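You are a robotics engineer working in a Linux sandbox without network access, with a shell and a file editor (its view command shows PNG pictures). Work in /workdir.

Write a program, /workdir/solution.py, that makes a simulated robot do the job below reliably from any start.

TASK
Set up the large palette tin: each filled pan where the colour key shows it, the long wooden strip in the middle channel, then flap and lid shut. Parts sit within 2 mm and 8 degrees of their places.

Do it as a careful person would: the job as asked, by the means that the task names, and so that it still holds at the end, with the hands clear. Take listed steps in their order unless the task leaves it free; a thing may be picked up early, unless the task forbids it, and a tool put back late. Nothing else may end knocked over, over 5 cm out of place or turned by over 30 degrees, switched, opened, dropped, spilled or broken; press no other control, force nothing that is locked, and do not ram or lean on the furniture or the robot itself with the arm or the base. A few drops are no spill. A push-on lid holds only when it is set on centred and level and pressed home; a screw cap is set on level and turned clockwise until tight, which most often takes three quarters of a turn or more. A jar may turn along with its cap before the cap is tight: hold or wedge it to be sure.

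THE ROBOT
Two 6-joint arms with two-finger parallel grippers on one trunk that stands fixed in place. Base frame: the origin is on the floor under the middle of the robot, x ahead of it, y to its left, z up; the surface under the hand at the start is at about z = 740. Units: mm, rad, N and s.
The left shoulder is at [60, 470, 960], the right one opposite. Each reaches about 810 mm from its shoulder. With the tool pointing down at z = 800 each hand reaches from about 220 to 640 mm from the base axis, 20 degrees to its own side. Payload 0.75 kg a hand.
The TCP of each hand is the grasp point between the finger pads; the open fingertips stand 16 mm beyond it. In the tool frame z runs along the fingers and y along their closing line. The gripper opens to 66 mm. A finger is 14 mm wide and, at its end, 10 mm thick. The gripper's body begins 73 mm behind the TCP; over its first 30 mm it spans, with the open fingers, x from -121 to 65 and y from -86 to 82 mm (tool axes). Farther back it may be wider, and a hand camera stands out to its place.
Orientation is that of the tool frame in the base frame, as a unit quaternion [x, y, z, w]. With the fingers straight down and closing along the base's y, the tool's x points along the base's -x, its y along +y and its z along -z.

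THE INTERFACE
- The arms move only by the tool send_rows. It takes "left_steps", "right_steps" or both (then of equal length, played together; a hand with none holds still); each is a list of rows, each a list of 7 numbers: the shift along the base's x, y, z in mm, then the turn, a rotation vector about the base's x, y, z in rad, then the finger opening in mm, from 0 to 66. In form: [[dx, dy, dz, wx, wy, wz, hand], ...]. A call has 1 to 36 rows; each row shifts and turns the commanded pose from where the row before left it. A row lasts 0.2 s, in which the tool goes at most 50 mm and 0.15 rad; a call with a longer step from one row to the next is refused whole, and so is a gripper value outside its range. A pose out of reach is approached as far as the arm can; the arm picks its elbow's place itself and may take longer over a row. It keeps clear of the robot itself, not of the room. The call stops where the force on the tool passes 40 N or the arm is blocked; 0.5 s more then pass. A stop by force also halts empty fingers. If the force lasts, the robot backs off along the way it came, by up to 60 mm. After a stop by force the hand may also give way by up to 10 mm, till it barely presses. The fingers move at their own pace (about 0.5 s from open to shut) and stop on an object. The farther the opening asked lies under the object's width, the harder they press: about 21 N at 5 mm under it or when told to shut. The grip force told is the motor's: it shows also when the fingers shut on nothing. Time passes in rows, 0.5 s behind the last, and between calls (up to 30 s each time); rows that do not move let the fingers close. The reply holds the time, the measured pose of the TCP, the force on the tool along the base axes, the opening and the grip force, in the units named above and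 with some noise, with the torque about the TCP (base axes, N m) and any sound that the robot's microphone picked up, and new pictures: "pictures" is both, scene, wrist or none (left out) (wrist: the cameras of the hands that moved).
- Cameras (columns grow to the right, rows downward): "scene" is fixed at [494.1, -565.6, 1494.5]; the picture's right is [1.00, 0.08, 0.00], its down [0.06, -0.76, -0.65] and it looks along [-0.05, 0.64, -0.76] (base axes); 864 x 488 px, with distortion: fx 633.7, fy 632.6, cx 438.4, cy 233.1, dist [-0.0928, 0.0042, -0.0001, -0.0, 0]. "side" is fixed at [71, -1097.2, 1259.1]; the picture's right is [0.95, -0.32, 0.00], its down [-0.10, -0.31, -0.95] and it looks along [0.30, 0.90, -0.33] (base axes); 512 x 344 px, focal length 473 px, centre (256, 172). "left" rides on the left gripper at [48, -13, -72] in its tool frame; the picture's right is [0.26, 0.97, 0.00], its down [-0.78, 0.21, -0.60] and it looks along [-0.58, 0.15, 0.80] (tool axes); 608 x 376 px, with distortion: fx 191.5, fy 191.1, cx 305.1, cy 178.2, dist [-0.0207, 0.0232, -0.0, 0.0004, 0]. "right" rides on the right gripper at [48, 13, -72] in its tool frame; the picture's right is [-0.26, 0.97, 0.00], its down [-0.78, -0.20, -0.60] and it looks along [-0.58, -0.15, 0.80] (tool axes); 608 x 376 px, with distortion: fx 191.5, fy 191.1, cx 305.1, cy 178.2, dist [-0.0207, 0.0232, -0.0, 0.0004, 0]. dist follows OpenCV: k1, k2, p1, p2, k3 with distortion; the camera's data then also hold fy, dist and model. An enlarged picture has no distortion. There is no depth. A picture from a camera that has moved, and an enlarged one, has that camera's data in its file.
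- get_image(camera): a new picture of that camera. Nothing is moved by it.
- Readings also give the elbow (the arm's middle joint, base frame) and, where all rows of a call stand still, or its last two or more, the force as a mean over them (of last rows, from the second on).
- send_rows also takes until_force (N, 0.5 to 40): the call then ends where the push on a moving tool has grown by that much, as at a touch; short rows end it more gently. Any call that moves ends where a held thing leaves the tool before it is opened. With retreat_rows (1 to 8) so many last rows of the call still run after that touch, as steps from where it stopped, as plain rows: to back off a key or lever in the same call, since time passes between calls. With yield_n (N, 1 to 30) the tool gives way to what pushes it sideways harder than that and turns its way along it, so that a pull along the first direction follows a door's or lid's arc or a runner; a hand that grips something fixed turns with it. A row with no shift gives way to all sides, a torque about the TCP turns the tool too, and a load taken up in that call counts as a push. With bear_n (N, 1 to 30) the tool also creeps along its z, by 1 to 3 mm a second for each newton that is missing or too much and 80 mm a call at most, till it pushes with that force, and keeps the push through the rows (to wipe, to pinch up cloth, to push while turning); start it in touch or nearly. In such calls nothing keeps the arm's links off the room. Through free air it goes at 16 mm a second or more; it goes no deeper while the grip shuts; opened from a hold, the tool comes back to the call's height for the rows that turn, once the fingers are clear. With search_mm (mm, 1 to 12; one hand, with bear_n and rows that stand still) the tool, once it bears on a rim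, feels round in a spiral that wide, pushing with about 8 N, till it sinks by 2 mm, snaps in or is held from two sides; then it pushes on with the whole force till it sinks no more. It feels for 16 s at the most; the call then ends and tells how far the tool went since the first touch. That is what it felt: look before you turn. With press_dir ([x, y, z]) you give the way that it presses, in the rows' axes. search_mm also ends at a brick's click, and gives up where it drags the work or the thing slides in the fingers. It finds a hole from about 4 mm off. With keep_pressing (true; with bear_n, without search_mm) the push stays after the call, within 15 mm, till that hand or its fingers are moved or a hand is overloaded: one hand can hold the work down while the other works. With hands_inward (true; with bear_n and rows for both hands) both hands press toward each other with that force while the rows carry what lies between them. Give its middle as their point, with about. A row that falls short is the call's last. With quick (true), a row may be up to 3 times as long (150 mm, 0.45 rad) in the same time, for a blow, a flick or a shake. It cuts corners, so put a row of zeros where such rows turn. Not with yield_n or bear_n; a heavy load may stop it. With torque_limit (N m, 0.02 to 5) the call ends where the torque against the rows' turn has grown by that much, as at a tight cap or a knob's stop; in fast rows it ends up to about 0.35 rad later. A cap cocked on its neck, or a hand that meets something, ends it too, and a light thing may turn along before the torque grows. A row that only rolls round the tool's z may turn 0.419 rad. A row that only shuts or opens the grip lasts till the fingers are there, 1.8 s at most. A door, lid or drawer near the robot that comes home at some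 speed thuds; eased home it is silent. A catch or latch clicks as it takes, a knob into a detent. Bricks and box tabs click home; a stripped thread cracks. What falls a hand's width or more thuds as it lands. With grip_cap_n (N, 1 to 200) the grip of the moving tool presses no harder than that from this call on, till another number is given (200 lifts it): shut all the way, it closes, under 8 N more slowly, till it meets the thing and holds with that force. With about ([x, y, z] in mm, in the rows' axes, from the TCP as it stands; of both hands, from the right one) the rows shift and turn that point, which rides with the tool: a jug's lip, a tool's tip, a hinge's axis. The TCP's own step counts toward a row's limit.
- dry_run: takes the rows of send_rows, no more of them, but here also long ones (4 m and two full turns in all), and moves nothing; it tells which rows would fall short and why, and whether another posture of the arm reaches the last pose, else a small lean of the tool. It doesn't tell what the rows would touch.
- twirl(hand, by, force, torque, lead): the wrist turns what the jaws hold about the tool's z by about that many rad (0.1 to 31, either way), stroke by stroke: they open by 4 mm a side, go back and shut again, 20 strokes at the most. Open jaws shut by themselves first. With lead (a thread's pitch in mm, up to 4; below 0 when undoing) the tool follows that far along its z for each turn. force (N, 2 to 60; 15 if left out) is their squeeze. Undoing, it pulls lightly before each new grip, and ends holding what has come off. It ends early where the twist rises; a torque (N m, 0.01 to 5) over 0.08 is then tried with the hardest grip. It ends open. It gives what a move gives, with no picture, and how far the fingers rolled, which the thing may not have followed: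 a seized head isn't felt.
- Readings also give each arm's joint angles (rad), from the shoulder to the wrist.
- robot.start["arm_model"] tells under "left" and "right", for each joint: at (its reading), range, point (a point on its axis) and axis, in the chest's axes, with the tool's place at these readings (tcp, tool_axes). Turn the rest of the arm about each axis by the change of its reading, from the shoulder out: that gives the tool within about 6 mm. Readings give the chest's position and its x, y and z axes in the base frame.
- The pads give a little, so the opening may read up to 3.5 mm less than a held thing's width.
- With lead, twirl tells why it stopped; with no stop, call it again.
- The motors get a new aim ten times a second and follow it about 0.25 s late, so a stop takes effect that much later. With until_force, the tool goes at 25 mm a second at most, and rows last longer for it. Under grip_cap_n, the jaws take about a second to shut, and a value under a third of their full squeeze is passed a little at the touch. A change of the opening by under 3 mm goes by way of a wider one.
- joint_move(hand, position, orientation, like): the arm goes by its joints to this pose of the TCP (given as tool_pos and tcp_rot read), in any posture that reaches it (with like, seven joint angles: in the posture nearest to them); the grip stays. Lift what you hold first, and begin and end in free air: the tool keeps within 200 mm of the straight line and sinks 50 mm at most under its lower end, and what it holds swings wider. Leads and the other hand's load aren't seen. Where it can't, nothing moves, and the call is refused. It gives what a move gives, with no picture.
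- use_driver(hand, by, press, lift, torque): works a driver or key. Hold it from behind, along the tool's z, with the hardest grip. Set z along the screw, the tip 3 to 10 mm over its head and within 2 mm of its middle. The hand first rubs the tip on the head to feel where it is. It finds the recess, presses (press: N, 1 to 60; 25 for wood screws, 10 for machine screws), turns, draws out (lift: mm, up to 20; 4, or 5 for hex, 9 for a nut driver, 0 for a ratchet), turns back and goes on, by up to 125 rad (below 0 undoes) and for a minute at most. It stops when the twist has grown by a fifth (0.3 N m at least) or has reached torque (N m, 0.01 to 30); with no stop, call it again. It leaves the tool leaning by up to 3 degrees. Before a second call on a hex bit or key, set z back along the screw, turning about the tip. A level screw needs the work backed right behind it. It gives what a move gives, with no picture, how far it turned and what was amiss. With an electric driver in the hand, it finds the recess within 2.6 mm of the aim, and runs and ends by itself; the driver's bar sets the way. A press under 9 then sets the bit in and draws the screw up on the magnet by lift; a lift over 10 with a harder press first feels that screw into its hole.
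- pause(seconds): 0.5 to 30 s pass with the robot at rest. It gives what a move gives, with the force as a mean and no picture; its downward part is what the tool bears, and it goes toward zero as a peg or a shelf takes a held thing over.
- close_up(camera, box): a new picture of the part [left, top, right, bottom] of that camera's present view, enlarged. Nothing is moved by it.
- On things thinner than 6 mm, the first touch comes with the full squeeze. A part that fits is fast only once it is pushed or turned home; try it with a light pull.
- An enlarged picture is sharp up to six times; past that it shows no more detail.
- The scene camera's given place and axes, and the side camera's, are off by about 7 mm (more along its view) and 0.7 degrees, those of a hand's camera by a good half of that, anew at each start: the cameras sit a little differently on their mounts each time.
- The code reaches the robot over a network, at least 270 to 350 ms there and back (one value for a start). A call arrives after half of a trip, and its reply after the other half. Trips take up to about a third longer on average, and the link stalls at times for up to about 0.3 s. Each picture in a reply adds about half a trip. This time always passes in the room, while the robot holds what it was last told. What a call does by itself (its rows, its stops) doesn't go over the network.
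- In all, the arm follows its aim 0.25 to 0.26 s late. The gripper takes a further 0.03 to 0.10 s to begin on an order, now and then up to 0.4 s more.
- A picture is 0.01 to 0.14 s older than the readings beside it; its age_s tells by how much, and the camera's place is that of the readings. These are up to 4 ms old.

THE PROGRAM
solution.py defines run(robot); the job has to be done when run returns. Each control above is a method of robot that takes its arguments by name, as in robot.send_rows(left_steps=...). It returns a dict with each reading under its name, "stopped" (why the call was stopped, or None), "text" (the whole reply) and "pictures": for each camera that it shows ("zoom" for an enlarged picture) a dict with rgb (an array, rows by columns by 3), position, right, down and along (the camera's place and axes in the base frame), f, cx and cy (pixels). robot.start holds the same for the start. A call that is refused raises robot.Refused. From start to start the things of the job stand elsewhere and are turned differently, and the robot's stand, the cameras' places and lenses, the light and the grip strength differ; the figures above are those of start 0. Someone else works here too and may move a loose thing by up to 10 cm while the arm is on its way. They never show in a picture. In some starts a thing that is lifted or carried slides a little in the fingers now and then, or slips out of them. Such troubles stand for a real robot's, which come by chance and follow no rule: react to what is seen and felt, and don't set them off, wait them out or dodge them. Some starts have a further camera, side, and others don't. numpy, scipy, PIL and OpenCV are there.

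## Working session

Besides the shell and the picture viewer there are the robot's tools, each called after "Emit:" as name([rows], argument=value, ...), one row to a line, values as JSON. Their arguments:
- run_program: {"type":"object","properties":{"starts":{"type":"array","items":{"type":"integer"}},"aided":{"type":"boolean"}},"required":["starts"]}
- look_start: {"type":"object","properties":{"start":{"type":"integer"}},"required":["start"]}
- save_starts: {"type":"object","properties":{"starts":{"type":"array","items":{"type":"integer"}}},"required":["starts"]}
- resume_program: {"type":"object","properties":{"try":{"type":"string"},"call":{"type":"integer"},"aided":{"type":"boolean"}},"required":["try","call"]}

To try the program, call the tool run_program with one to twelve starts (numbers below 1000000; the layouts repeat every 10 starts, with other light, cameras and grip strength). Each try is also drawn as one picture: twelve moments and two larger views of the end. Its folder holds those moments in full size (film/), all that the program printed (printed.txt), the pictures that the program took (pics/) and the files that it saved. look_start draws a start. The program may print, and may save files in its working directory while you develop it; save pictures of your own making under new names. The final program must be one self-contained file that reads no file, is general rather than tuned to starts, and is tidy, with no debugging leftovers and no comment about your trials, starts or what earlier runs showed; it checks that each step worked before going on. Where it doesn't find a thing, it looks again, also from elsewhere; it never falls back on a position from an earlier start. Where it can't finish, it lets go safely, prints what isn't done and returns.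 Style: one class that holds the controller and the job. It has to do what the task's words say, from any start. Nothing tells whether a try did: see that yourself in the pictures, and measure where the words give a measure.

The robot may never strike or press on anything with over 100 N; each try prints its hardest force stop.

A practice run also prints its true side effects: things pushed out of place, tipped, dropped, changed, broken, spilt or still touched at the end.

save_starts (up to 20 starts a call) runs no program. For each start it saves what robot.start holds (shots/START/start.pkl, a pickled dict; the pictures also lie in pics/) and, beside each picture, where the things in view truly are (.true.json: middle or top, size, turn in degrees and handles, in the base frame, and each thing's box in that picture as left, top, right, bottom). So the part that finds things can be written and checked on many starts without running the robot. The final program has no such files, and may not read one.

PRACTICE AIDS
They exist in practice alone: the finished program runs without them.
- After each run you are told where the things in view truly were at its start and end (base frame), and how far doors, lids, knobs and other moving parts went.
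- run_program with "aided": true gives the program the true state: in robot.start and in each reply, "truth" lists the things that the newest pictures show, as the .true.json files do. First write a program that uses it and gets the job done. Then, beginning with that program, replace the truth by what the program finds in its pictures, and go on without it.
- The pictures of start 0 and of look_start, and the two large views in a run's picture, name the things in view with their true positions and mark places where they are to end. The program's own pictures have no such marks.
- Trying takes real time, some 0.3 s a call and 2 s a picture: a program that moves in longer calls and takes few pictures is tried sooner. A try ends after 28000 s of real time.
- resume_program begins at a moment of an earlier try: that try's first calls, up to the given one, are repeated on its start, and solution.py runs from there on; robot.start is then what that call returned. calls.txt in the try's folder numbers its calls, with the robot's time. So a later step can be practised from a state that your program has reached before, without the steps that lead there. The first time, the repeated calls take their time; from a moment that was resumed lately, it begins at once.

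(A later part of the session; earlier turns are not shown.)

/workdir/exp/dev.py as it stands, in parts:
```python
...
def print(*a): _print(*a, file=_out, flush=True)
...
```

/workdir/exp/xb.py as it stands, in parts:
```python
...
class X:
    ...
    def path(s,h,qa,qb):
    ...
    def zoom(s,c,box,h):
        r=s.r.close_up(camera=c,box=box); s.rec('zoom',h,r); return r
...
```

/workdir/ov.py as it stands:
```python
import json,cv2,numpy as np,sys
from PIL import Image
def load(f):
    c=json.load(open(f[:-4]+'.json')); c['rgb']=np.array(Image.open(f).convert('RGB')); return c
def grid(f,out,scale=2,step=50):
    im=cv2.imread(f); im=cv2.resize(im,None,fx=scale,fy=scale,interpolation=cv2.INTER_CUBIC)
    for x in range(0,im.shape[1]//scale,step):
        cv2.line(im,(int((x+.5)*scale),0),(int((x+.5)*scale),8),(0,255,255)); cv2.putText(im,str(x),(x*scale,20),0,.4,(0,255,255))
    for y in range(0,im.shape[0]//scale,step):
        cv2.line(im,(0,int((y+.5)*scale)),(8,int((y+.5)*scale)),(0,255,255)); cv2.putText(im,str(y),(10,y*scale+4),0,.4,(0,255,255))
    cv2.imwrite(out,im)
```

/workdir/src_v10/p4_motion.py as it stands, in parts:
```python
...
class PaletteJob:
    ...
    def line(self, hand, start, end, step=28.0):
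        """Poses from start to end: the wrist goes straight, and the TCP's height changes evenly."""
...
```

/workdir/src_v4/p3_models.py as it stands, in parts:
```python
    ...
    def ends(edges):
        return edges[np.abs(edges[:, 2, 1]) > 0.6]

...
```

```bash
cd /workdir && ls runs/041_start150 && ls runs/041_start150/pics | tail -30 && cat runs/041_start150/pics/$(ls runs/041_start150/pics | grep json | tail -1) && tail -50 runs/041_start150/calls.txt | cut -c1-100 | head -5; cat off.py | head -60
```

```text
calls.txt
film
film.png
pics
printed.txt
solution.py
584_zoom.json
584_zoom.png
585_zoom.json
585_zoom.png
589_zoom.json
589_zoom.png
590_zoom.json
590_zoom.png
596_zoom.json
596_zoom.png
598_zoom.json
598_zoom.png
601_zoom.json
601_zoom.png
603_zoom.json
603_zoom.png
606_zoom.json
606_zoom.png
616_zoom.json
616_zoom.png
618_zoom.json
618_zoom.png
625_zoom.json
625_zoom.png
628_zoom.json
628_zoom.png
637_zoom.json
637_zoom.png
640_zoom.json
640_zoom.png
{"position": [490.6, 37.2, 943.3], "right": [-0.995, -0.0975, 0.0206], "down": [-0.0948, 0.9898, 0.1056], "along": [-0.0306, 0.1031, -0.9942], "f": 299.3, "cx": 305.8, "cy": 279.0, "age_s": 0.041}546 1303.5 s send_rows
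547 1308.4 s send_rows
548 1308.7 s close_up
549 1311.6 s send_rows
550 1314.1 s send_rows
# offline harness: rebuild views of a dev run
import pickle,glob,json,sys,os
src=''.join(open(f).read() for f in sorted(glob.glob('/workdir/src/p[1-9]_*.py')))
exec(src)
from ov import load
np.set_printoptions(precision=2,suppress=True,linewidth=170)
def openrun(d):
    d=d if '/' in d else glob.glob('/workdir/runs/'+d+'*')[0]
    R=pickle.load(open(d+'/log.pkl','rb')); F=sorted(glob.glob(d+'/pics/*zoom.png'),key=lambda f:int(os.path.basename(f).split('_')[0]))
    F=[f for f in F if json.load(open(f[:-3]+'json'))['position'][2]<1200]
    job=PaletteJob.__new__(PaletteJob); job.shoulder=R['shoulder']; job.nominal_mount=R['mount']; job.state=R['state']; job.doubt=R['doubt']; job.key=R['key']
    job.loose=[]; job.seated={}; job.angle={n:0. for n in LEAVES}; job.held={h:None for h in HANDS}; job.sightings=[]; job.attempts=Counter(); job.card_foot=R['foot']
    job.ground=R['ground'].astype(float); job.bare=R['bare']; job.R=R
    for l,f in zip(R['log'],F): l['file']=f
    return job,R['log']
def getview(job,l,margin=1.5,own=False):
    if own: job.state=l['state']
    v=make_view(load(l['file']),job.camera(l['hand'],l['motors'])); v.hand,v.motors=l['hand'],l['motors']; job.angle=dict(l['angle'])
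    job.seated={k:SimpleNamespace(half=STRIP if k=='strip' else PAN,place=k,seat=SEATS[k]) for k in l['seated']}
    if margin:
        for backs in ((0,50),(50,80)):
            for f in finger_points(l['gap'],backs): cover(v,apply(job.tool(v.hand,v.motors),f),margin)
    return v
def at_of(l,z=740):
    p=l['points']; c=p.mean(0); d=p[2]-p[0]
    return flat_pose(c[0],c[1],z,np.arctan2(d[1],d[0]))
def bgr(v,scale=1): return cv2.resize(v.rgb[...,::-1].astype(np.uint8),None,fx=scale,fy=scale,interpolation=cv2.INTER_CUBIC)
def dots(im,v,P,scale=1,col=(0,255,0),r=12):
    P=P[:,0] if P.ndim==3 else P
    for u in project(v,P):
        if abs(u).max()<3000: cv2.circle(im,tuple(int(round(x)) for x in ((u+.5)*scale-.5)*16),r,col,-1,cv2.LINE_AA,4)
    return im
def tile(ims,cols,out='/workdir/my/m.png'):
    h=max(i.shape[0] for i in ims); w=max(i.shape[1] for i in ims)
    W=np.zeros((h*((len(ims)+cols-1)//cols),w*cols,3),np.uint8)
    for k,i in enumerate(ims): W[k//cols*h:k//cols*h+i.shape[0],k%cols*w:k%cols*w+i.shape[1]]=i
    cv2.imwrite(out,W)
def truth(k):
    T={}
    for f in glob.glob(f'/workdir/shots/{k%10}/pics/*.true.json'):
        for t in json.load(open(f))['things']: T[(t['name'],tuple(t['centre']))]=t
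    return list(T.values())
def setseated(job,l):
    job.seated={k:SimpleNamespace(half=STRIP if k=='strip' else PAN,place=k,seat=SEATS[k]) for k in l['seated']}
def heldcover(job,v,l):
    if l['held']:
        th=SimpleNamespace(**l['held']); cover(v,corners(part_box(job.tool(v.hand,v.motors)@th.hold,th.half)),1.5)
def overlay(v,t,edges,scale=1,ch='pale',reach=3,im=None):
    E=placed(t,edges); us,px,nr,sl=match_edges(v,E,reach,ch); miss=np.linalg.norm(px-project(v,E[:,0]),axis=1)
    ok=(sl>0)&(miss<1.5); im=bgr(v,scale) if im is None else im
    dots(im,v,E[us&ok],scale,(0,255,0),14); dots(im,v,E[us&~ok],scale,(0,0,255),14); return im
```

```bash
cd /workdir && cat src/p9_job.py 2>/dev/null || ls src
```

```text
    # ---- The job ----------------------------------------------------------------------------------

    def due(self):
        """The known parts whose turn it is: the pans, and the strip once they are all in."""
        pans_in = all(place in self.seated for place in self.key)
        return [thing for thing in self.loose if thing.place is not None and self.attempts[thing.place] < 20
                and (thing.half == PAN or pans_in)]

    def under_flap(self, thing):
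        _, low, high = self.leaf_box("flap", 0)
        return on_table(thing.pose) and separation([part_box(thing.pose, thing.half)],
                                                   [(self.tin(), low * (1, 1, 0), high)]) < 6

    def next_move(self):
        """The next part to handle and its move, or None. What lies astray in the tin comes first."""
        fallen = [thing for thing in self.due() if tumbled(thing.pose)]
        due = [thing for thing in self.due() if not tumbled(thing.pose)]
        astray = [thing for thing in due if not on_table(thing.pose)]
        in_the_open = [thing for thing in due if not self.under_flap(thing)]
        waiting = [part_box(thing.pose, thing.half) for thing in in_the_open if thing.half == PAN]
        in_the_way = [thing for thing in self.loose if thing.half == STRIP and self.attempts[thing.place] < 3
                      and waiting and separation([part_box(thing.pose, STRIP)], waiting) < 14]
        for things, plan in ((astray, self.homing_move), (astray, self.seating_move), (astray, self.relay_move),
                             (astray, self.freeing_move), (fallen, self.righting_move), (due, self.seating_move),
                             (due, self.relay_move), (in_the_way, self.relay_move),
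                             (in_the_open + in_the_way, self.freeing_move)):
            moves = []
            for thing in things:
                move = plan(thing)
                if move is not None:
                    moves.append((thing, move))
                    if move.cost < 2.5:
                        break
            if moves:
                return min(moves, key=lambda pair: pair[1].cost)
        return None

    def carry_out(self, thing, move):
        """Make a move, and see where the part has come to lie. If it takes many, something unseen may be in the way."""
        self.attempts.update((thing.place, move.name))
        move.action(thing, move)
        self.follow_up(move.hand, thing)
        if thing.place not in self.seated and self.attempts[thing.place] % 4 == 0:
            self.survey()

    def follow_up(self, hand, thing):
        """Find a part where it should be, or else wherever it is."""
        self.forget(thing)
        local, inside = apply(inverse(self.tin()), thing.pose[:3, 3]), self.in_tin(thing.pose)
        found = self.locate(hand, thing, thing.pose[:3, 3])
        if inside and not found:
            self.find_tin(hand)
            found = self.locate(hand, thing, apply(self.tin(), local))
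        if not found:
            self.survey()
            self.search_for(thing)

    def search_for(self, thing):
        """Look closely for a missing part: at white things on the table, in the tin and on its leaves."""
        on_tin = apply(self.tin(), list(product((0, -97, 105), (-40, 40), [0])))
        for point in chain(self.white_spots() if thing.half == PAN else (), on_tin):
            if self.known(thing.place) or self.locate(self.nearest(point), thing, point):
                return

    def search_everywhere(self):
        """Look farther out on the table, and on the tin, for the parts that are missing."""
        self.survey(lanes=(260, 90))
        for place in SEATS:
            half = STRIP if place == "strip" else PAN
            self.search_for(SimpleNamespace(place=place, half=half, tint=self.key.get(place, 0), pose=np.eye(4)))

    def clear_under_flap(self):
        """Stand the flap up, move what lies under it out into the open, and lay it back."""
        if all(map(self.known, SEATS)) and not any(map(self.under_flap, self.loose)):
            return
        self.set_leaf("flap", UPRIGHT)
        self.survey()
        for _ in range(12):
            covered = [thing for thing in self.loose if thing.place is not None and self.under_flap(thing)]
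            moves = ((thing, plan(thing)) for plan in (self.relay_move, self.freeing_move) for thing in covered)
            choice = next((pair for pair in moves if pair[1] is not None), None)
            if choice is None:
                break
            self.carry_out(*choice)
        self.set_leaf("flap", 0.0)

    def all_sit(self):
        """Whether every part is in its place, by a fresh look at them all."""
        if len(self.seated) == len(SEATS):
            hand = self.nearest(self.tin()[:3, 3])
            views = self.two_views(hand, apply(self.tin(), (0, 0, 14)), 85)
            for thing in list(self.seated.values()):
                thing.pose = self.seat(thing.place)
                if not views or self.fit_seated(views, thing).share < 0.75:
                    self.follow_up(hand, thing)
        return len(self.seated) == len(SEATS)

    def fill(self):
        """Put the pans and then the strip into the tin."""
        remedies = [self.clear_under_flap, self.search_everywhere] * 3
        while not self.all_sit():
            choice = self.next_move()
            if choice is not None:
                self.carry_out(*choice)
            elif remedies:
                remedies.pop(0)()
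            else:
                raise RuntimeError("some parts could not be found or seated")

    def prepare(self):
        """Calibrate both arms, read the key and find the parts."""
        for hand in HANDS:
            self.anchor(hand, PARKED[hand])
        for hand in HANDS:
            self.calibrate(hand)
        self.read_key()
        self.survey()

    def shut(self):
        """Shut the flap and then the lid."""
        self.set_leaf("flap", SHUT)
        self.clicked = False
        self.set_leaf("lid", SHUT)
        self.press_lid()

    def undone(self):
        """What is still to do, in words."""
        left = [f"pan {place + 1} of the key is not in its place" for place in range(len(SLOTS))
                if place not in self.seated]
        left += [] if "strip" in self.seated else ["the strip is not in its channel"]
        left += [] if self.angle["flap"] == SHUT else ["the flap is not shut"]
        return left + ([] if self.angle["lid"] == SHUT and self.clicked else ["the lid is not shut"])

    def leave(self):
        """Set down what is held, and take both hands clear."""
        for hand in sorted(HANDS, key=self.parked):
            if self.held[hand] is not None:
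                self.put_aside(hand)
            self.set_gap(hand, OPEN, grip_cap_n=200)
            self.park(hand)

    def work(self):
        """Do the job, or as much of it as can be done, and tell what is left."""
        for steps in ((self.prepare, self.fill, self.shut), (self.leave,)):
            try:
                for step in steps:
                    step()
            except (RuntimeError, self.robot.Refused) as trouble:
                print("Stopped:", trouble)
        print("Not done: " + "; ".join(self.undone()) if self.undone() else "The tin is filled and shut.")


def run(robot):
    PaletteJob(robot).work()
```

```bash
cd /workdir && cat > t70.py <<'E'
import glob,json,sys,os,cv2,numpy as np
ims=[];ends=[]
def tile(ims,cols,out):
    h=max(i.shape[0] for i in ims); w=max(i.shape[1] for i in ims)
    W=np.zeros((h*((len(ims)+cols-1)//cols),w*cols,3),np.uint8)
    for k,i in enumerate(ims): W[k//cols*h:k//cols*h+i.shape[0],k%cols*w:k%cols*w+i.shape[1]]=i
    cv2.imwrite(out,W)
def score(im):
    hsv=cv2.cvtColor(im,cv2.COLOR_BGR2HSV); h,s,v=[hsv[...,i].astype(int) for i in range(3)]
    bands=[(22,32),(40,70),(82,95),(128,145),(160,172)]
    return min(((h>=a)&(h<=b)&(s>90)&(v>50)).sum() for a,b in bands)
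for d in sorted(glob.glob('runs/'+sys.argv[1]+'*')):
    F=sorted(glob.glob(d+'/pics/*zoom.png'),key=lambda f:int(os.path.basename(f).split('_')[0]))
    J=[json.load(open(f[:-3]+'json')) for f in F]
    H=[f for f,j in zip(F,J) if j['position'][2]<1200]; S=[f for f,j in zip(F,J) if j['position'][2]>=1400]
    C=H[-int(sys.argv[2]) if len(sys.argv)>2 else -22:]
    f=max(C,key=lambda f:score(cv2.imread(f)))
    im=cv2.imread(f); im=cv2.resize(im,None,fx=520/im.shape[1],fy=520/im.shape[1],interpolation=cv2.INTER_AREA)
    cv2.putText(im,d[-3:]+' '+os.path.basename(f)[:3],(5,20),0,.7,(0,255,255),2); ims.append(im)
    e=cv2.imread(sorted(glob.glob(d+'/film/*.png'))[-1]); h,w=e.shape[:2]
    e=cv2.resize(e[int(h*.3):int(h*.85),int(w*.3):int(w*.68)],None,fx=1.2*864/w,fy=1.2*864/w,interpolation=cv2.INTER_CUBIC)
    cv2.putText(e,d[-3:],(5,20),0,.7,(0,255,255),2); ends.append(e)
tile(ims,3,'my/m.png'); tile(ends,4,'my/n.png')
E
python3 t70.py 041
```

```text
(no output)
```

View /workdir/my/m.png

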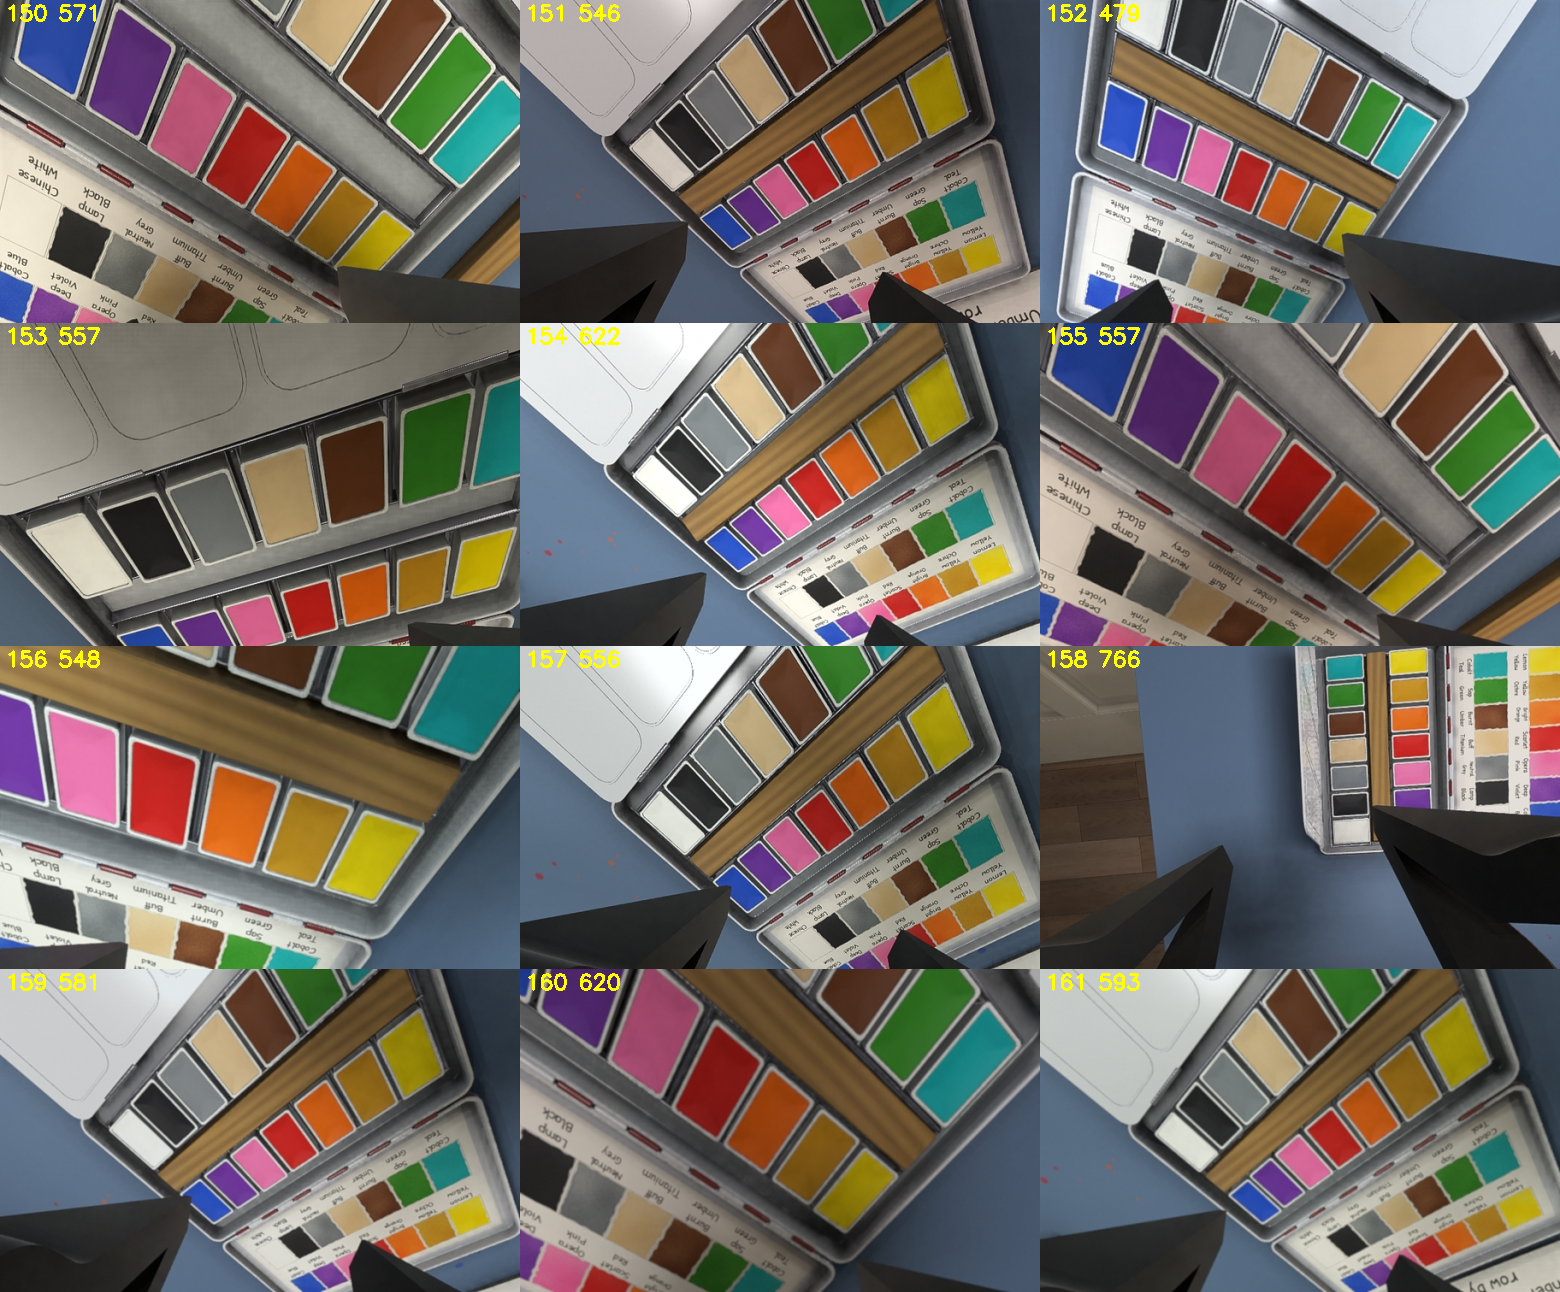

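View /workdir/my/n.png

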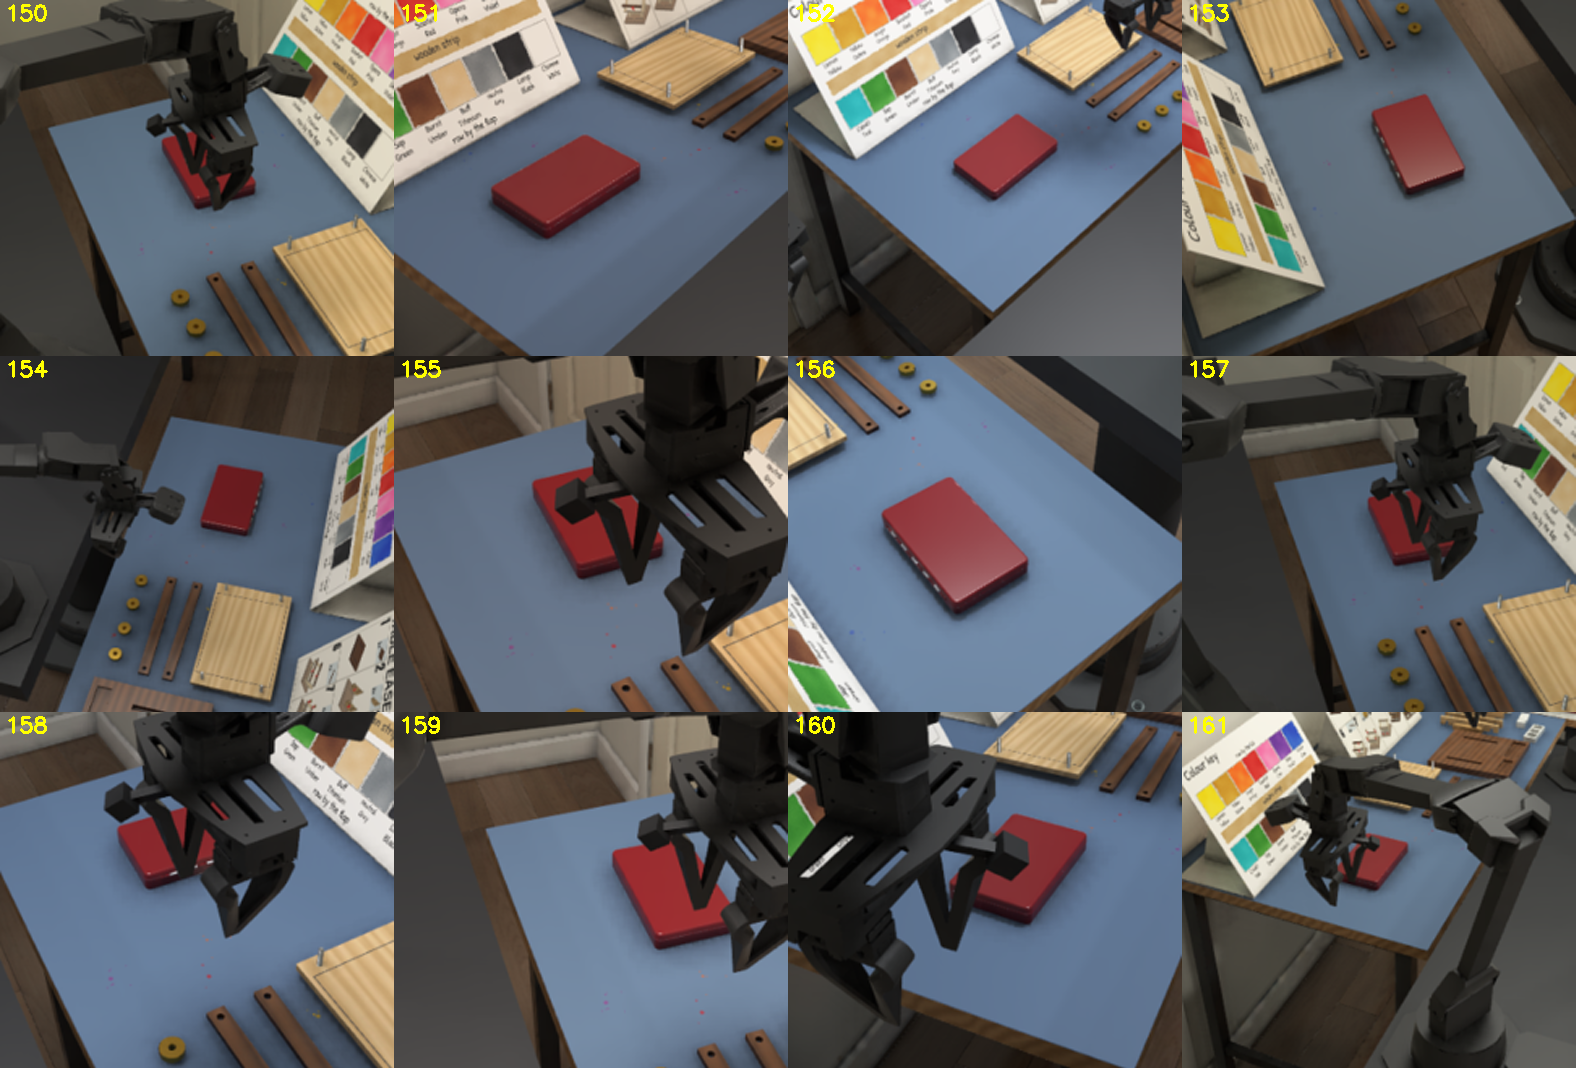

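```bash
cd /workdir && cat > t71.py <<'E'
import numpy as np
D={
150:((439,-56,-92),[(466,8,-91),(464,-35,-92),(464,-56,88),(463,-78,-92),(462,-100,88),(462,-121,88),(415,10,88),(415,-12,89),(414,-33,88),(413,-55,88),(413,-77,88),(412,-98,-92),(412,-120,-92),(438,-55,-92)]),
151:((442,-45,-92),[(469,19,88),(468,-3,88),(467,-24,88),(466,-46,-92),(465,-68,-92),(465,-89,88),(419,21,88),(418,-1,-92),(417,-23,88),(416,-44,-92),(416,-66,87),(414,-87,88),(414,-109,88),(442,-45,-92)]),
152:((425,-164,-90),[(449,-99,91),(449,-121,-90),(450,-142,91),(450,-163,-89),(450,-185,-89),(451,-207,90),(450,-228,90),(399,-100,90),(399,-121,90),(400,-142,-90),(400,-164,90),(400,-186,-90),(400,-207,90),(400,-229,-90),(425,-163,-89)]),
153:((450,-108,-92),[(478,-45,88),(477,-66,88),(476,-88,-92),(476,-110,88),(475,-131,88),(474,-153,88),(473,-174,87),(428,-43,88),(427,-64,88),(426,-86,88),(425,-107,-92),(425,-128,-92),(424,-150,87),(422,-172,88),(450,-109,-92)]),
154:((429,-54,-91),[(454,11,-91),(454,-11,89),(454,-32,-91),(454,-54,90),(454,-75,-90),(454,-97,89),(453,-118,89),(404,11,90),(404,-10,-91),(403,-32,-91),(403,-53,89),(403,-75,-91),(403,-96,89),(403,-118,-91),(428,-53,-91)]),
155:((440,-1,-95),[(470,61,-95),(468,39,85),(466,17,-95),(464,-4,-95),(463,-26,-95),(461,-47,85),(458,-68,85),(421,65,-95),(418,44,85),(416,22,85),(415,0,-95),(413,-21,85),(410,-42,-95),(409,-64,-95),(439,-2,-95)]),
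156:((443,61,-93),[(471,123,-93),(470,102,87),(469,80,-93),(468,59,-93),(466,37,87),(465,16,87),(464,-6,87),(422,126,-93),(420,105,87),(419,83,87),(418,62,-94),(416,40,-93),(415,19,87),(414,-3,87),(443,60,-93)]),
157:((415,2,-92),[(442,66,89),(441,45,88),(440,23,-92),(440,2,-92),(439,-20,88),(438,-42,-92),(438,-63,-92),(392,68,88),(390,46,88),(390,24,-92),(390,3,88),(389,-19,-92),(388,-40,88),(388,-62,88),(414,2,-92)]),
158:((453,-32,177),[(516,-60,-3),(495,-59,177),(473,-58,177),(452,-57,177),(430,-56,-3),(409,-54,177),(387,-53,177),(519,-10,-3),(498,-9,-3),(476,-7,-3),(454,-7,177),(433,-6,-3),(411,-4,-3),(390,-3,-3),(453,-31,-3)]),
159:((413,-48,-92),[(440,16,88),(439,-6,-91),(438,-28,-92),(437,-71,-92),(437,-92,89),(436,-114,88),(389,-5,-92),(388,-26,-91),(388,-48,88),(387,-69,-92),(386,-91,89),(386,-113,-92),(413,-49,-91)]),
160:((437,-53,-92),[(465,10,-92),(464,-11,-92),(463,-33,-92),(463,-54,-92),(461,-76,-92),(461,-97,88),(415,13,88),(414,-9,88),(413,-31,88),(412,-52,88),(411,-74,-92),(410,-95,-92),(410,-117,-92),(438,-53,-92)]),
161:((440,-42,-91),[(466,22,89),(466,0,89),(465,-21,89),(465,-43,-91),(464,-65,-91),(464,-86,89),(416,22,89),(416,1,-91),(415,-21,-91),(414,-42,-91),(414,-64,89),(414,-86,89),(414,-107,89),(440,-43,-91)])}
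S=np.array([(21.5*i,y) for y in (25,-25) for i in range(-3,4)]+[(0,0)])
for k,((x,y,a),P) in D.items():
    P=np.array(P,float); c,s=np.cos(np.radians(a)),np.sin(np.radians(a))
    L=(P[:,:2]-(x,y))@np.array([[c,-s],[s,c]])
    d=np.linalg.norm(L[:,None]-S,axis=2); j=d.argmin(1)
    print(k,'max off %.1f mm'%d.min(1).max(),'max turn',abs((P[:,2]-a+90)%180-90).max(),'seats',j.tolist())
E
python3 t71.py
python3 - <<'E'
import glob,json,os,cv2,numpy as np
def tile(ims,cols,out):
    h=max(i.shape[0] for i in ims); w=max(i.shape[1] for i in ims)
    W=np.zeros((h*((len(ims)+cols-1)//cols),w*cols,3),np.uint8)
    for k,i in enumerate(ims): W[k//cols*h:k//cols*h+i.shape[0],k%cols*w:k%cols*w+i.shape[1]]=i
    cv2.imwrite(out,W)
ims=[]
for s in (150,153,155,156,160):
    d='/workdir/runs/041_start%d'%s
    F=sorted(glob.glob(d+'/pics/*zoom.png'),key=lambda f:int(os.path.basename(f).split('_')[0]))
    J=[json.load(open(f[:-3]+'json')) for f in F]
    H=[(f,j) for f,j in zip(F,J) if j['position'][2]<1200][-14:]
    H=[f for f,j in H if 870<j['position'][2]<935][:4]
    for f in (H+H)[:4]:
        im=cv2.imread(f); im=cv2.resize(im,(400,248),interpolation=cv2.INTER_AREA); cv2.putText(im,'%d %s'%(s,os.path.basename(f)[:3]),(5,20),0,.7,(0,255,255),2); ims.append(im)
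tile(ims,4,'/workdir/my/m.png')
E
```

```text
150 max off 1.4 mm max turn 1.0 seats [0, 2, 3, 4, 5, 6, 7, 8, 9, 10, 11, 12, 13, 14]
151 max off 1.5 mm max turn 1.0 seats [0, 1, 2, 3, 4, 5, 7, 8, 9, 10, 11, 12, 13, 14]
152 max off 1.1 mm max turn 1.0 seats [0, 1, 2, 3, 4, 5, 6, 7, 8, 9, 10, 11, 12, 13, 14]
153 max off 1.5 mm max turn 1.0 seats [0, 1, 2, 3, 4, 5, 6, 7, 8, 9, 10, 11, 12, 13, 14]
154 max off 1.5 mm max turn 1.0 seats [0, 1, 2, 3, 4, 5, 6, 7, 8, 9, 10, 11, 12, 13, 14]
155 max off 1.5 mm max turn 0.0 seats [0, 1, 2, 3, 4, 5, 6, 7, 8, 9, 10, 11, 12, 13, 14]
156 max off 1.5 mm max turn 1.0 seats [0, 1, 2, 3, 4, 5, 6, 7, 8, 9, 10, 11, 12, 13, 14]
157 max off 1.5 mm max turn 1.0 seats [0, 1, 2, 3, 4, 5, 6, 7, 8, 9, 10, 11, 12, 13, 14]
158 max off 1.2 mm max turn 0.0 seats [0, 1, 2, 3, 4, 5, 6, 7, 8, 9, 10, 11, 12, 13, 14]
159 max off 1.4 mm max turn 1.0 seats [0, 1, 2, 4, 5, 6, 8, 9, 10, 11, 12, 13, 14]
160 max off 1.0 mm max turn 0.0 seats [0, 1, 2, 3, 4, 5, 7, 8, 9, 10, 11, 12, 13, 14]
161 max off 1.5 mm max turn 0.0 seats [0, 1, 2, 3, 4, 5, 7, 8, 9, 10, 11, 12, 13, 14]
```

View /workdir/my/m.png

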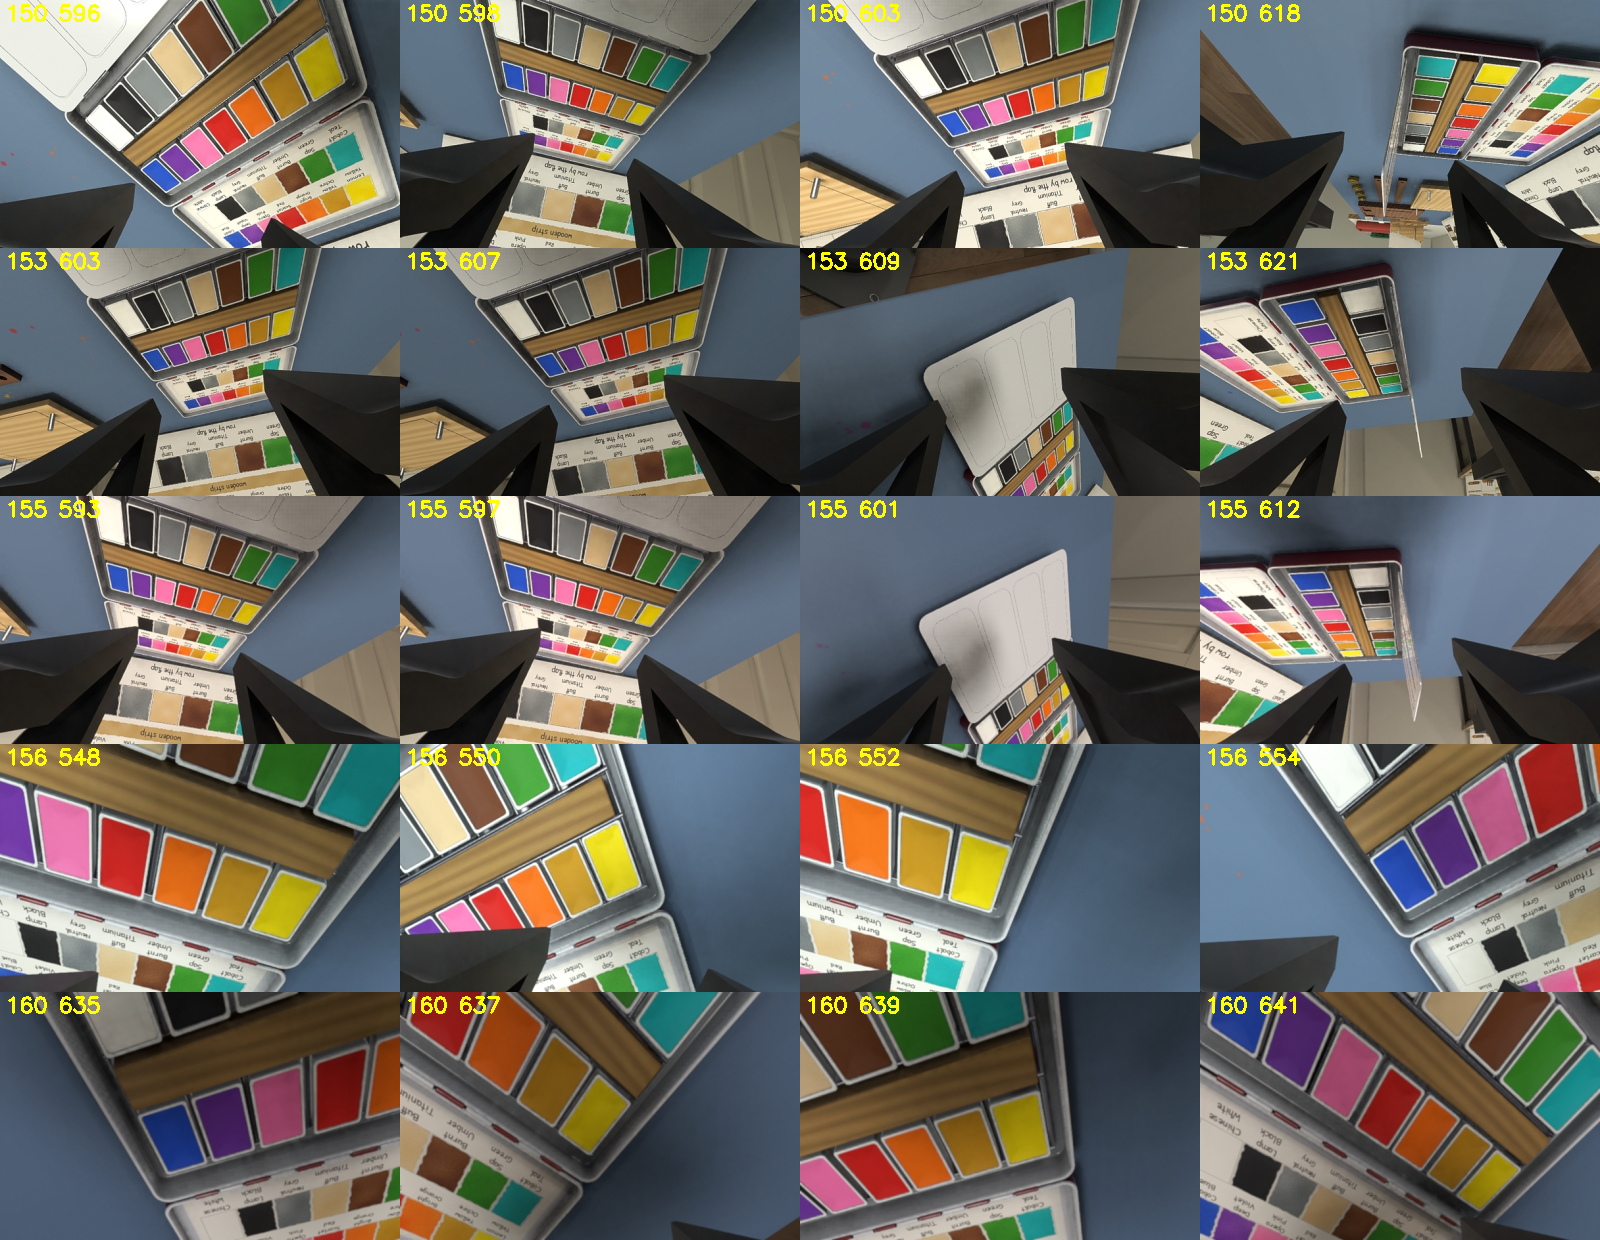

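View /workdir/runs/041_start158/film.png

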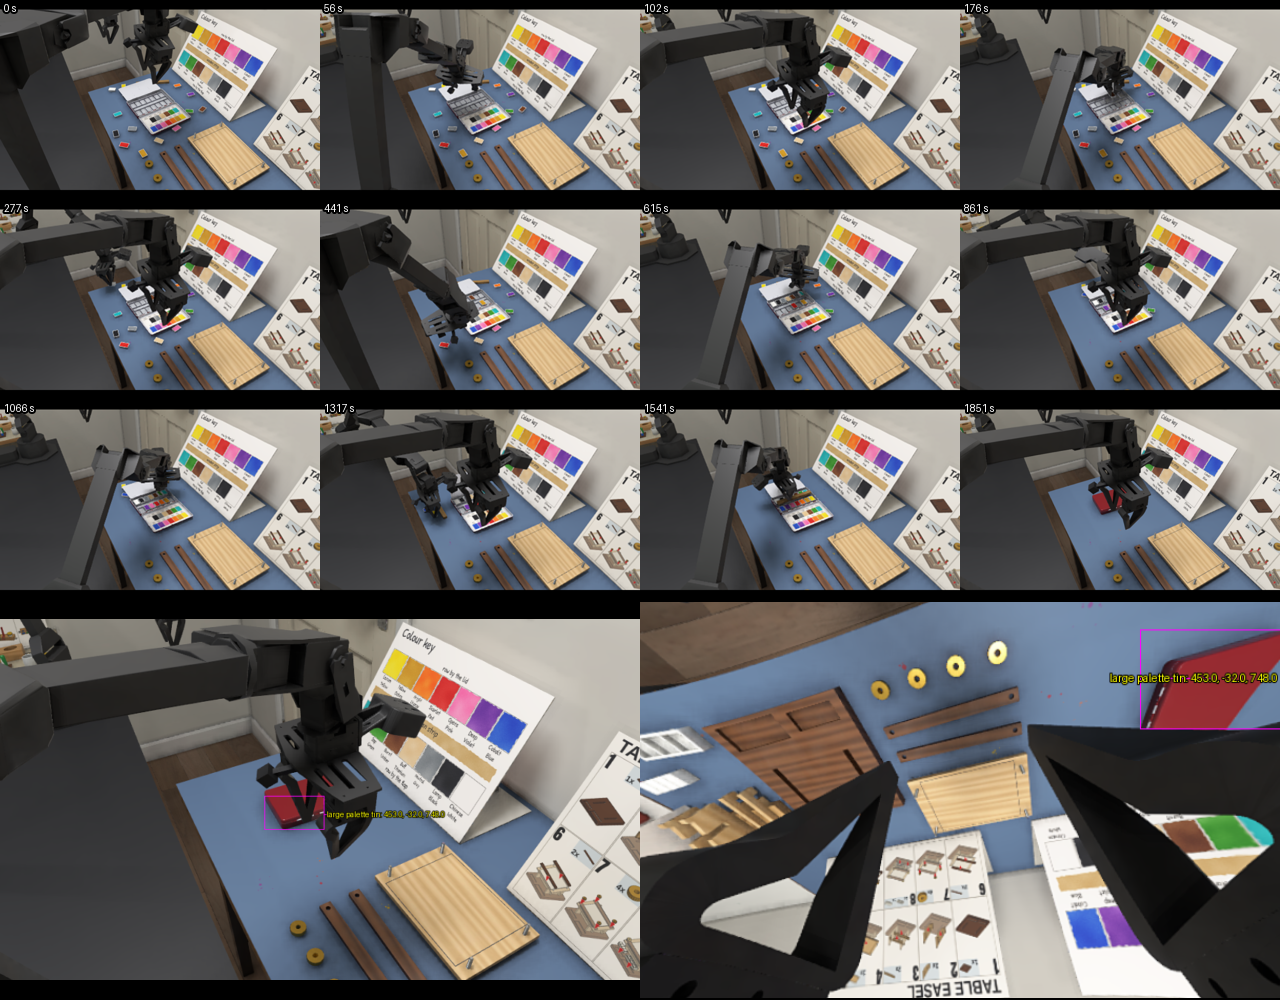

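```bash
cd /workdir && python3 - <<'E'
import glob,json,os,cv2,numpy as np
def tile(ims,cols,out):
    h=max(i.shape[0] for i in ims); w=max(i.shape[1] for i in ims)
    W=np.zeros((h*((len(ims)+cols-1)//cols),w*cols,3),np.uint8)
    for k,i in enumerate(ims): W[k//cols*h:k//cols*h+i.shape[0],k%cols*w:k%cols*w+i.shape[1]]=i
    cv2.imwrite(out,W)
d='/workdir/runs/041_start158'
F=sorted(glob.glob(d+'/pics/*zoom.png'),key=lambda f:int(os.path.basename(f).split('_')[0]))
J=[json.load(open(f[:-3]+'json')) for f in F]
S=[(f,j) for f,j in zip(F,J) if j['position'][2]>=1200]
print([(os.path.basename(f)[:3],round(j['position'][2]),round(j['f'])) for f,j in S])
ims=[]
for f in sorted(glob.glob(d+'/film/*.png')):
    e=cv2.imread(f); e=cv2.resize(e[170:370,290:550],None,fx=1.5,fy=1.5,interpolation=cv2.INTER_CUBIC)
    for x in range(0,390,60): cv2.line(e,(x,0),(x,300),(0,255,0),1)
    for y in range(0,300,60): cv2.line(e,(0,y),(390,y),(0,255,0),1)
    cv2.putText(e,os.path.basename(f)[:-4],(5,20),0,.7,(0,255,255),2); ims.append(e)
tile(ims,4,'/workdir/my/m.png')
E
cat src/p8*
```

```text
[]

    # ---- The flap and the lid ---------------------------------------------------------------------

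    def leaf_plan(self, name, hand, steps):
        """A hand's way through these steps (leaf's angle, pose in the tin's frame, gap), with its cost.

        The first and the last step lie clear of the leaf. There is no plan if the arm can't follow them all,
        or if the hand would touch anything but the leaf.
        """
        tin, other = self.tin(), "lid" if name == "flap" else "flap"
        fixed = moved(tin, (TIN_BODY, self.leaf_box(other))) + [part_box(t.pose, t.half) for t in self.loose]
        path = np.array([self.motors_for(hand, tin @ local) for _, local, _ in steps])
        if len(path) < 4 or not in_range(path) or np.abs(np.diff(path, axis=0)).max() > 0.7:
            return None
        for angle, local, gap in steps:
            if not (self.room_clear(tin @ local, gap, LOW_BODY + 4) and self.things_clear(tin @ local, gap, fixed, 0.5)
                    and body_clear(local, [self.leaf_box(name, angle)])):
                return None
        return SimpleNamespace(hand=hand, steps=steps, cost=max(awkwardness(q) for q in path))

    def best_leaf_plan(self, name, ways, steps_of):
        """The plainest plan among these ways to handle a leaf."""
        best = None
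        for way in ways:
            way.name = (name, self.angle[name] == 0, way.side, way.radius)
            way.cost += self.attempts[way.name]
        for way in sorted(ways, key=lambda way: way.cost):
            if best is not None and way.cost >= best.cost:
                break
            steps = steps_of(way)
            for plan in filter(None, (self.leaf_plan(name, hand, steps) for hand in HANDS)):
                if best is None or plan.cost + way.cost < best.cost:
                    best, plan.cost, plan.way = plan, plan.cost + way.cost, way
        if best is None:
            raise RuntimeError(f"neither hand can swing the {name}")
        return best

    def straddling(self, name, end):
        """The plan to swing a leaf to an angle, its side edge lying on the lower of the open fingers.

        From lying open, the leaf has room under it for a fingertip alone. So the hand leans far, and crowds
        the edge as it goes, lest that creep off.
        """
        raising = self.angle[name] == 0

        def steps_of(way):
            steps, depth = [], 26.0
            for angle in np.linspace(self.angle[name], end, round(abs(end - self.angle[name]) / 0.1) + 2):
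                resting = 1 if raising else min(1, abs(angle - np.pi / 2) / 0.45)
                while depth > 5:
                    t, gap = straddle(name, way, angle, depth, 56 * raising, resting)
                    fingers = finger_boxes(t, gap)
                    if (gap <= OPEN and min(corners(box)[:, 2].min() for box in fingers[:2]) > 1
                            and separation(fingers, [TIN_BODY]) > 1.5):
                        steps.append((angle, shifted(t, (0, -way.side * 8 * angle * raising, 0)), gap))
                        break
                    depth -= 0.6 if depth < 14 else 2
            return steps and [clear_of(way, *steps[0]), *steps, clear_of(way, *steps[-1])]

        def clear_of(way, angle, t, gap):
            aside = shifted(t, (0, 14 * way.side, -6 * (angle > np.pi / 2)))
            return angle, drawn_back(t, 52) if abs(angle - np.pi / 2) < 1 else aside, gap

        leans = (0.76, 0.68, 0.6) if raising else (0.58, 0.5, 0.7)
        ways = [SimpleNamespace(side=side, radius=radius, flip=flip, roll=roll,
                                axis=unit((np.tan(skew), -side * np.sin(lean), -np.cos(lean))),
                                cost=abs(radius - 70) / 40 + 2 * (1 - roll) + 2 * abs(skew) + 8 * abs(lean - leans[0]))
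                for side, radius, flip, roll, skew, lean in product(
                    (1, -1), (70, 82, 56, 42), (1, -1), (1, 0.7), (0, 0.2, -0.2, 0.4, -0.4), leans)]
        return self.best_leaf_plan(name, ways, steps_of)

    def pinching(self):
        """The plan to raise the lid by its side wall, for it lies too low to get a finger under it."""
        def steps_of(way):
            steps = [(u * UPRIGHT, pinch(way, u * UPRIGHT, way.first + u * (way.last - way.first)), 16)
                     for u in np.linspace(0, 1, 18)]
            return steps[:1] + steps + [(UPRIGHT, drawn_back(steps[-1][1], 30), 22)]

        ways = [SimpleNamespace(side=side, radius=radius, heading=heading, first=first, last=last, lean=lean,
                                cost=abs(radius - 80) / 15 + 2 * abs(first - 0.1) + 2 * abs(last - 1.3) + 5 * lean)
                for side, radius, heading, first, last, lean in product(
                    (1, -1), (80, 62, 45), (0, np.pi), (0.1, 0.3, 0.5, 0.7), (1.3, 1.15, 0.95, 0.8),
                    (0, 0.15, 0.3, 0.42))]
        return self.best_leaf_plan("lid", ways, steps_of)

    def approach(self, plan, height):
        """Take a hand to this height over where its plan starts, and check the tin's place from there.

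        Returns whether it got there and the tin still stands where the plan has it.
        """
        start = self.step_pose(plan, 0)
        self.attempts[plan.way.name] += 1
        if not self.travel(plan.hand, shifted(start, height * UP)):
            return False
        self.see_tin(self.view_of(plan.hand, square(self.tool(plan.hand) @ pose(position=FINGERTIP), 90, 110)))
        return np.linalg.norm((self.step_pose(plan, 0) - start)[:3, 3]) < 8

    def step_pose(self, plan, index):
        return self.tin() @ plan.steps[index][1]

    def play(self, plan, gaps):
        """Swing the leaf as a plan says, with or without the gaps of its steps. Returns whether the arm went freely."""
        steps = plan.steps[1:-1]
        path = [self.motors_for(plan.hand, self.tin() @ local) for _, local, _ in steps]
        return self.follow(plan.hand, path, 3, [gap for _, _, gap in steps] if gaps else ())

    def pinch_lightly(self, hand):
        """Pinch the lid's wall, a little harder for each time that it got away, and anew if the squeeze stays hard."""
        force, wide = min(2 + 2 * self.attempts["pinch"], 8), self.gap[hand]
        self.attempts["pinch"] += 1
        for gaps in ((0, 0), (wide, 0, 0), (wide, 0, 0)):
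            for gap in gaps:
                self.set_gap(hand, gap, grip_cap_n=force)
            if self.reading[hand + "_finger_force"] < force + 4.5:
                return

    def raise_leaf(self, name):
        """Stand a leaf up: the flap on a finger, the lid in a pinch so light that it can turn. Returns the hand."""
        plan = self.pinching() if name == "lid" else self.straddling(name, UPRIGHT)
        hand = plan.hand
        self.gap[hand] = plan.steps[0][2]
        if not self.approach(plan, 36):
            return hand
        if not self.reach_down(hand, self.step_pose(plan, 0), 12, 1.5):
            self.rise(hand)
            return hand
        if name == "flap":
            self.go(hand, self.step_pose(plan, 1), step=3)
        else:
            self.pinch_lightly(hand)
        swung = self.play(plan, gaps=False)
        self.set_gap(hand, OPEN if name == "flap" else plan.steps[-1][2], grip_cap_n=200)
        self.angle[name] = UPRIGHT
        if swung:
            self.go(hand, self.step_pose(plan, -1), step=6)
        return hand

    def lower_leaf(self, name, end):
        """Ease a standing leaf down between the open fingers, to lie open or shut. Returns the hand."""
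        plan = self.straddling(name, end)
        hand = plan.hand
        self.gap[hand] = 56
        if self.approach(plan, 0) and self.go(hand, self.step_pose(plan, 1), step=8):
            if self.play(plan, gaps=True):
                self.go(hand, self.step_pose(plan, -1), step=1.5)
            self.angle[name] = end
            self.rise(hand)
        return hand

    def leaf_angle(self, view, tin, name):
        """A leaf's angle, as a view along its hinge shows it. A shut flap shows its outline and hides the tray."""
        met, edges = partial(share_met, view, tin), LEAF_EDGES[name, 0.0]
        if met(edges[np.abs(edges[:, 0, 0]) > 60]) > 0.4:
            return 0.0
        if name == "flap" and met(LEAF_EDGES[name, SHUT]) > met(self.tray_edges()) + 0.42:
            return SHUT
        return standing_angle(view, tin, name)

    def see_leaf(self, hand, name):
        """Note where the tin is and at what angle a leaf is. A lid that hides the flap from all sides is shut."""
        self.angle[name], tin = UPRIGHT, self.tin()
        middle = tin @ pose(position=(0.3 * LEAVES[name].hinge[0], 0, 30))
        bearing = self.bearing(hand, middle[:3, 3])
        along = bearing + wrap(yaw_of(tin) + np.pi / 2 - bearing, np.pi)
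        for distance, turn in ((310, 0), (380, 0.3), (380, -0.3)):
            if self.look_from(hand, middle[:3, 3] + 20 * rz(along)[:, 0], distance, along + turn, 0.35):
                view = self.view_of(hand, square(middle, 0.45 * distance, 0.35 * distance), margin=3)
                seen = self.see_tin(view, search=True)
                if seen is not None:
                    self.angle[name] = self.leaf_angle(view, seen, name)
                    return
        if name == "flap":
            raise RuntimeError("the flap could not be made out")
        self.angle[name] = SHUT

    def set_leaf(self, name, goal):
        """Bring a leaf to lie open, to stand or to lie shut."""
        for _ in range(10):
            if abs(self.angle[name] - goal) < 0.75:
                return
            if self.angle[name] == SHUT:
                break
            hand = self.raise_leaf(name) if self.angle[name] == 0 else self.lower_leaf(name, goal)
            if name == "lid" and self.clicked:
                self.angle[name] = SHUT
            else:
                self.see_leaf(hand, name)
        raise RuntimeError(f"the {name} could not be swung")

    def press_lid(self):
        """Press the shut lid home near its free edge, and harder as long as its catch hasn't been heard."""
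        point = apply(self.tin() @ swing("lid", SHUT), (LEAVES["lid"].high[0] - 28, 0, LEAVES["lid"].low[2]))
        touch = self.touch(point, np.zeros(3), 0.0, [])
        for depth in (PRESS, 2 * PRESS, 3 * PRESS) if touch else ():
            self.press(touch, depth)
            if self.clicked:
                return
        raise RuntimeError("the lid's catch was not heard to take")
```

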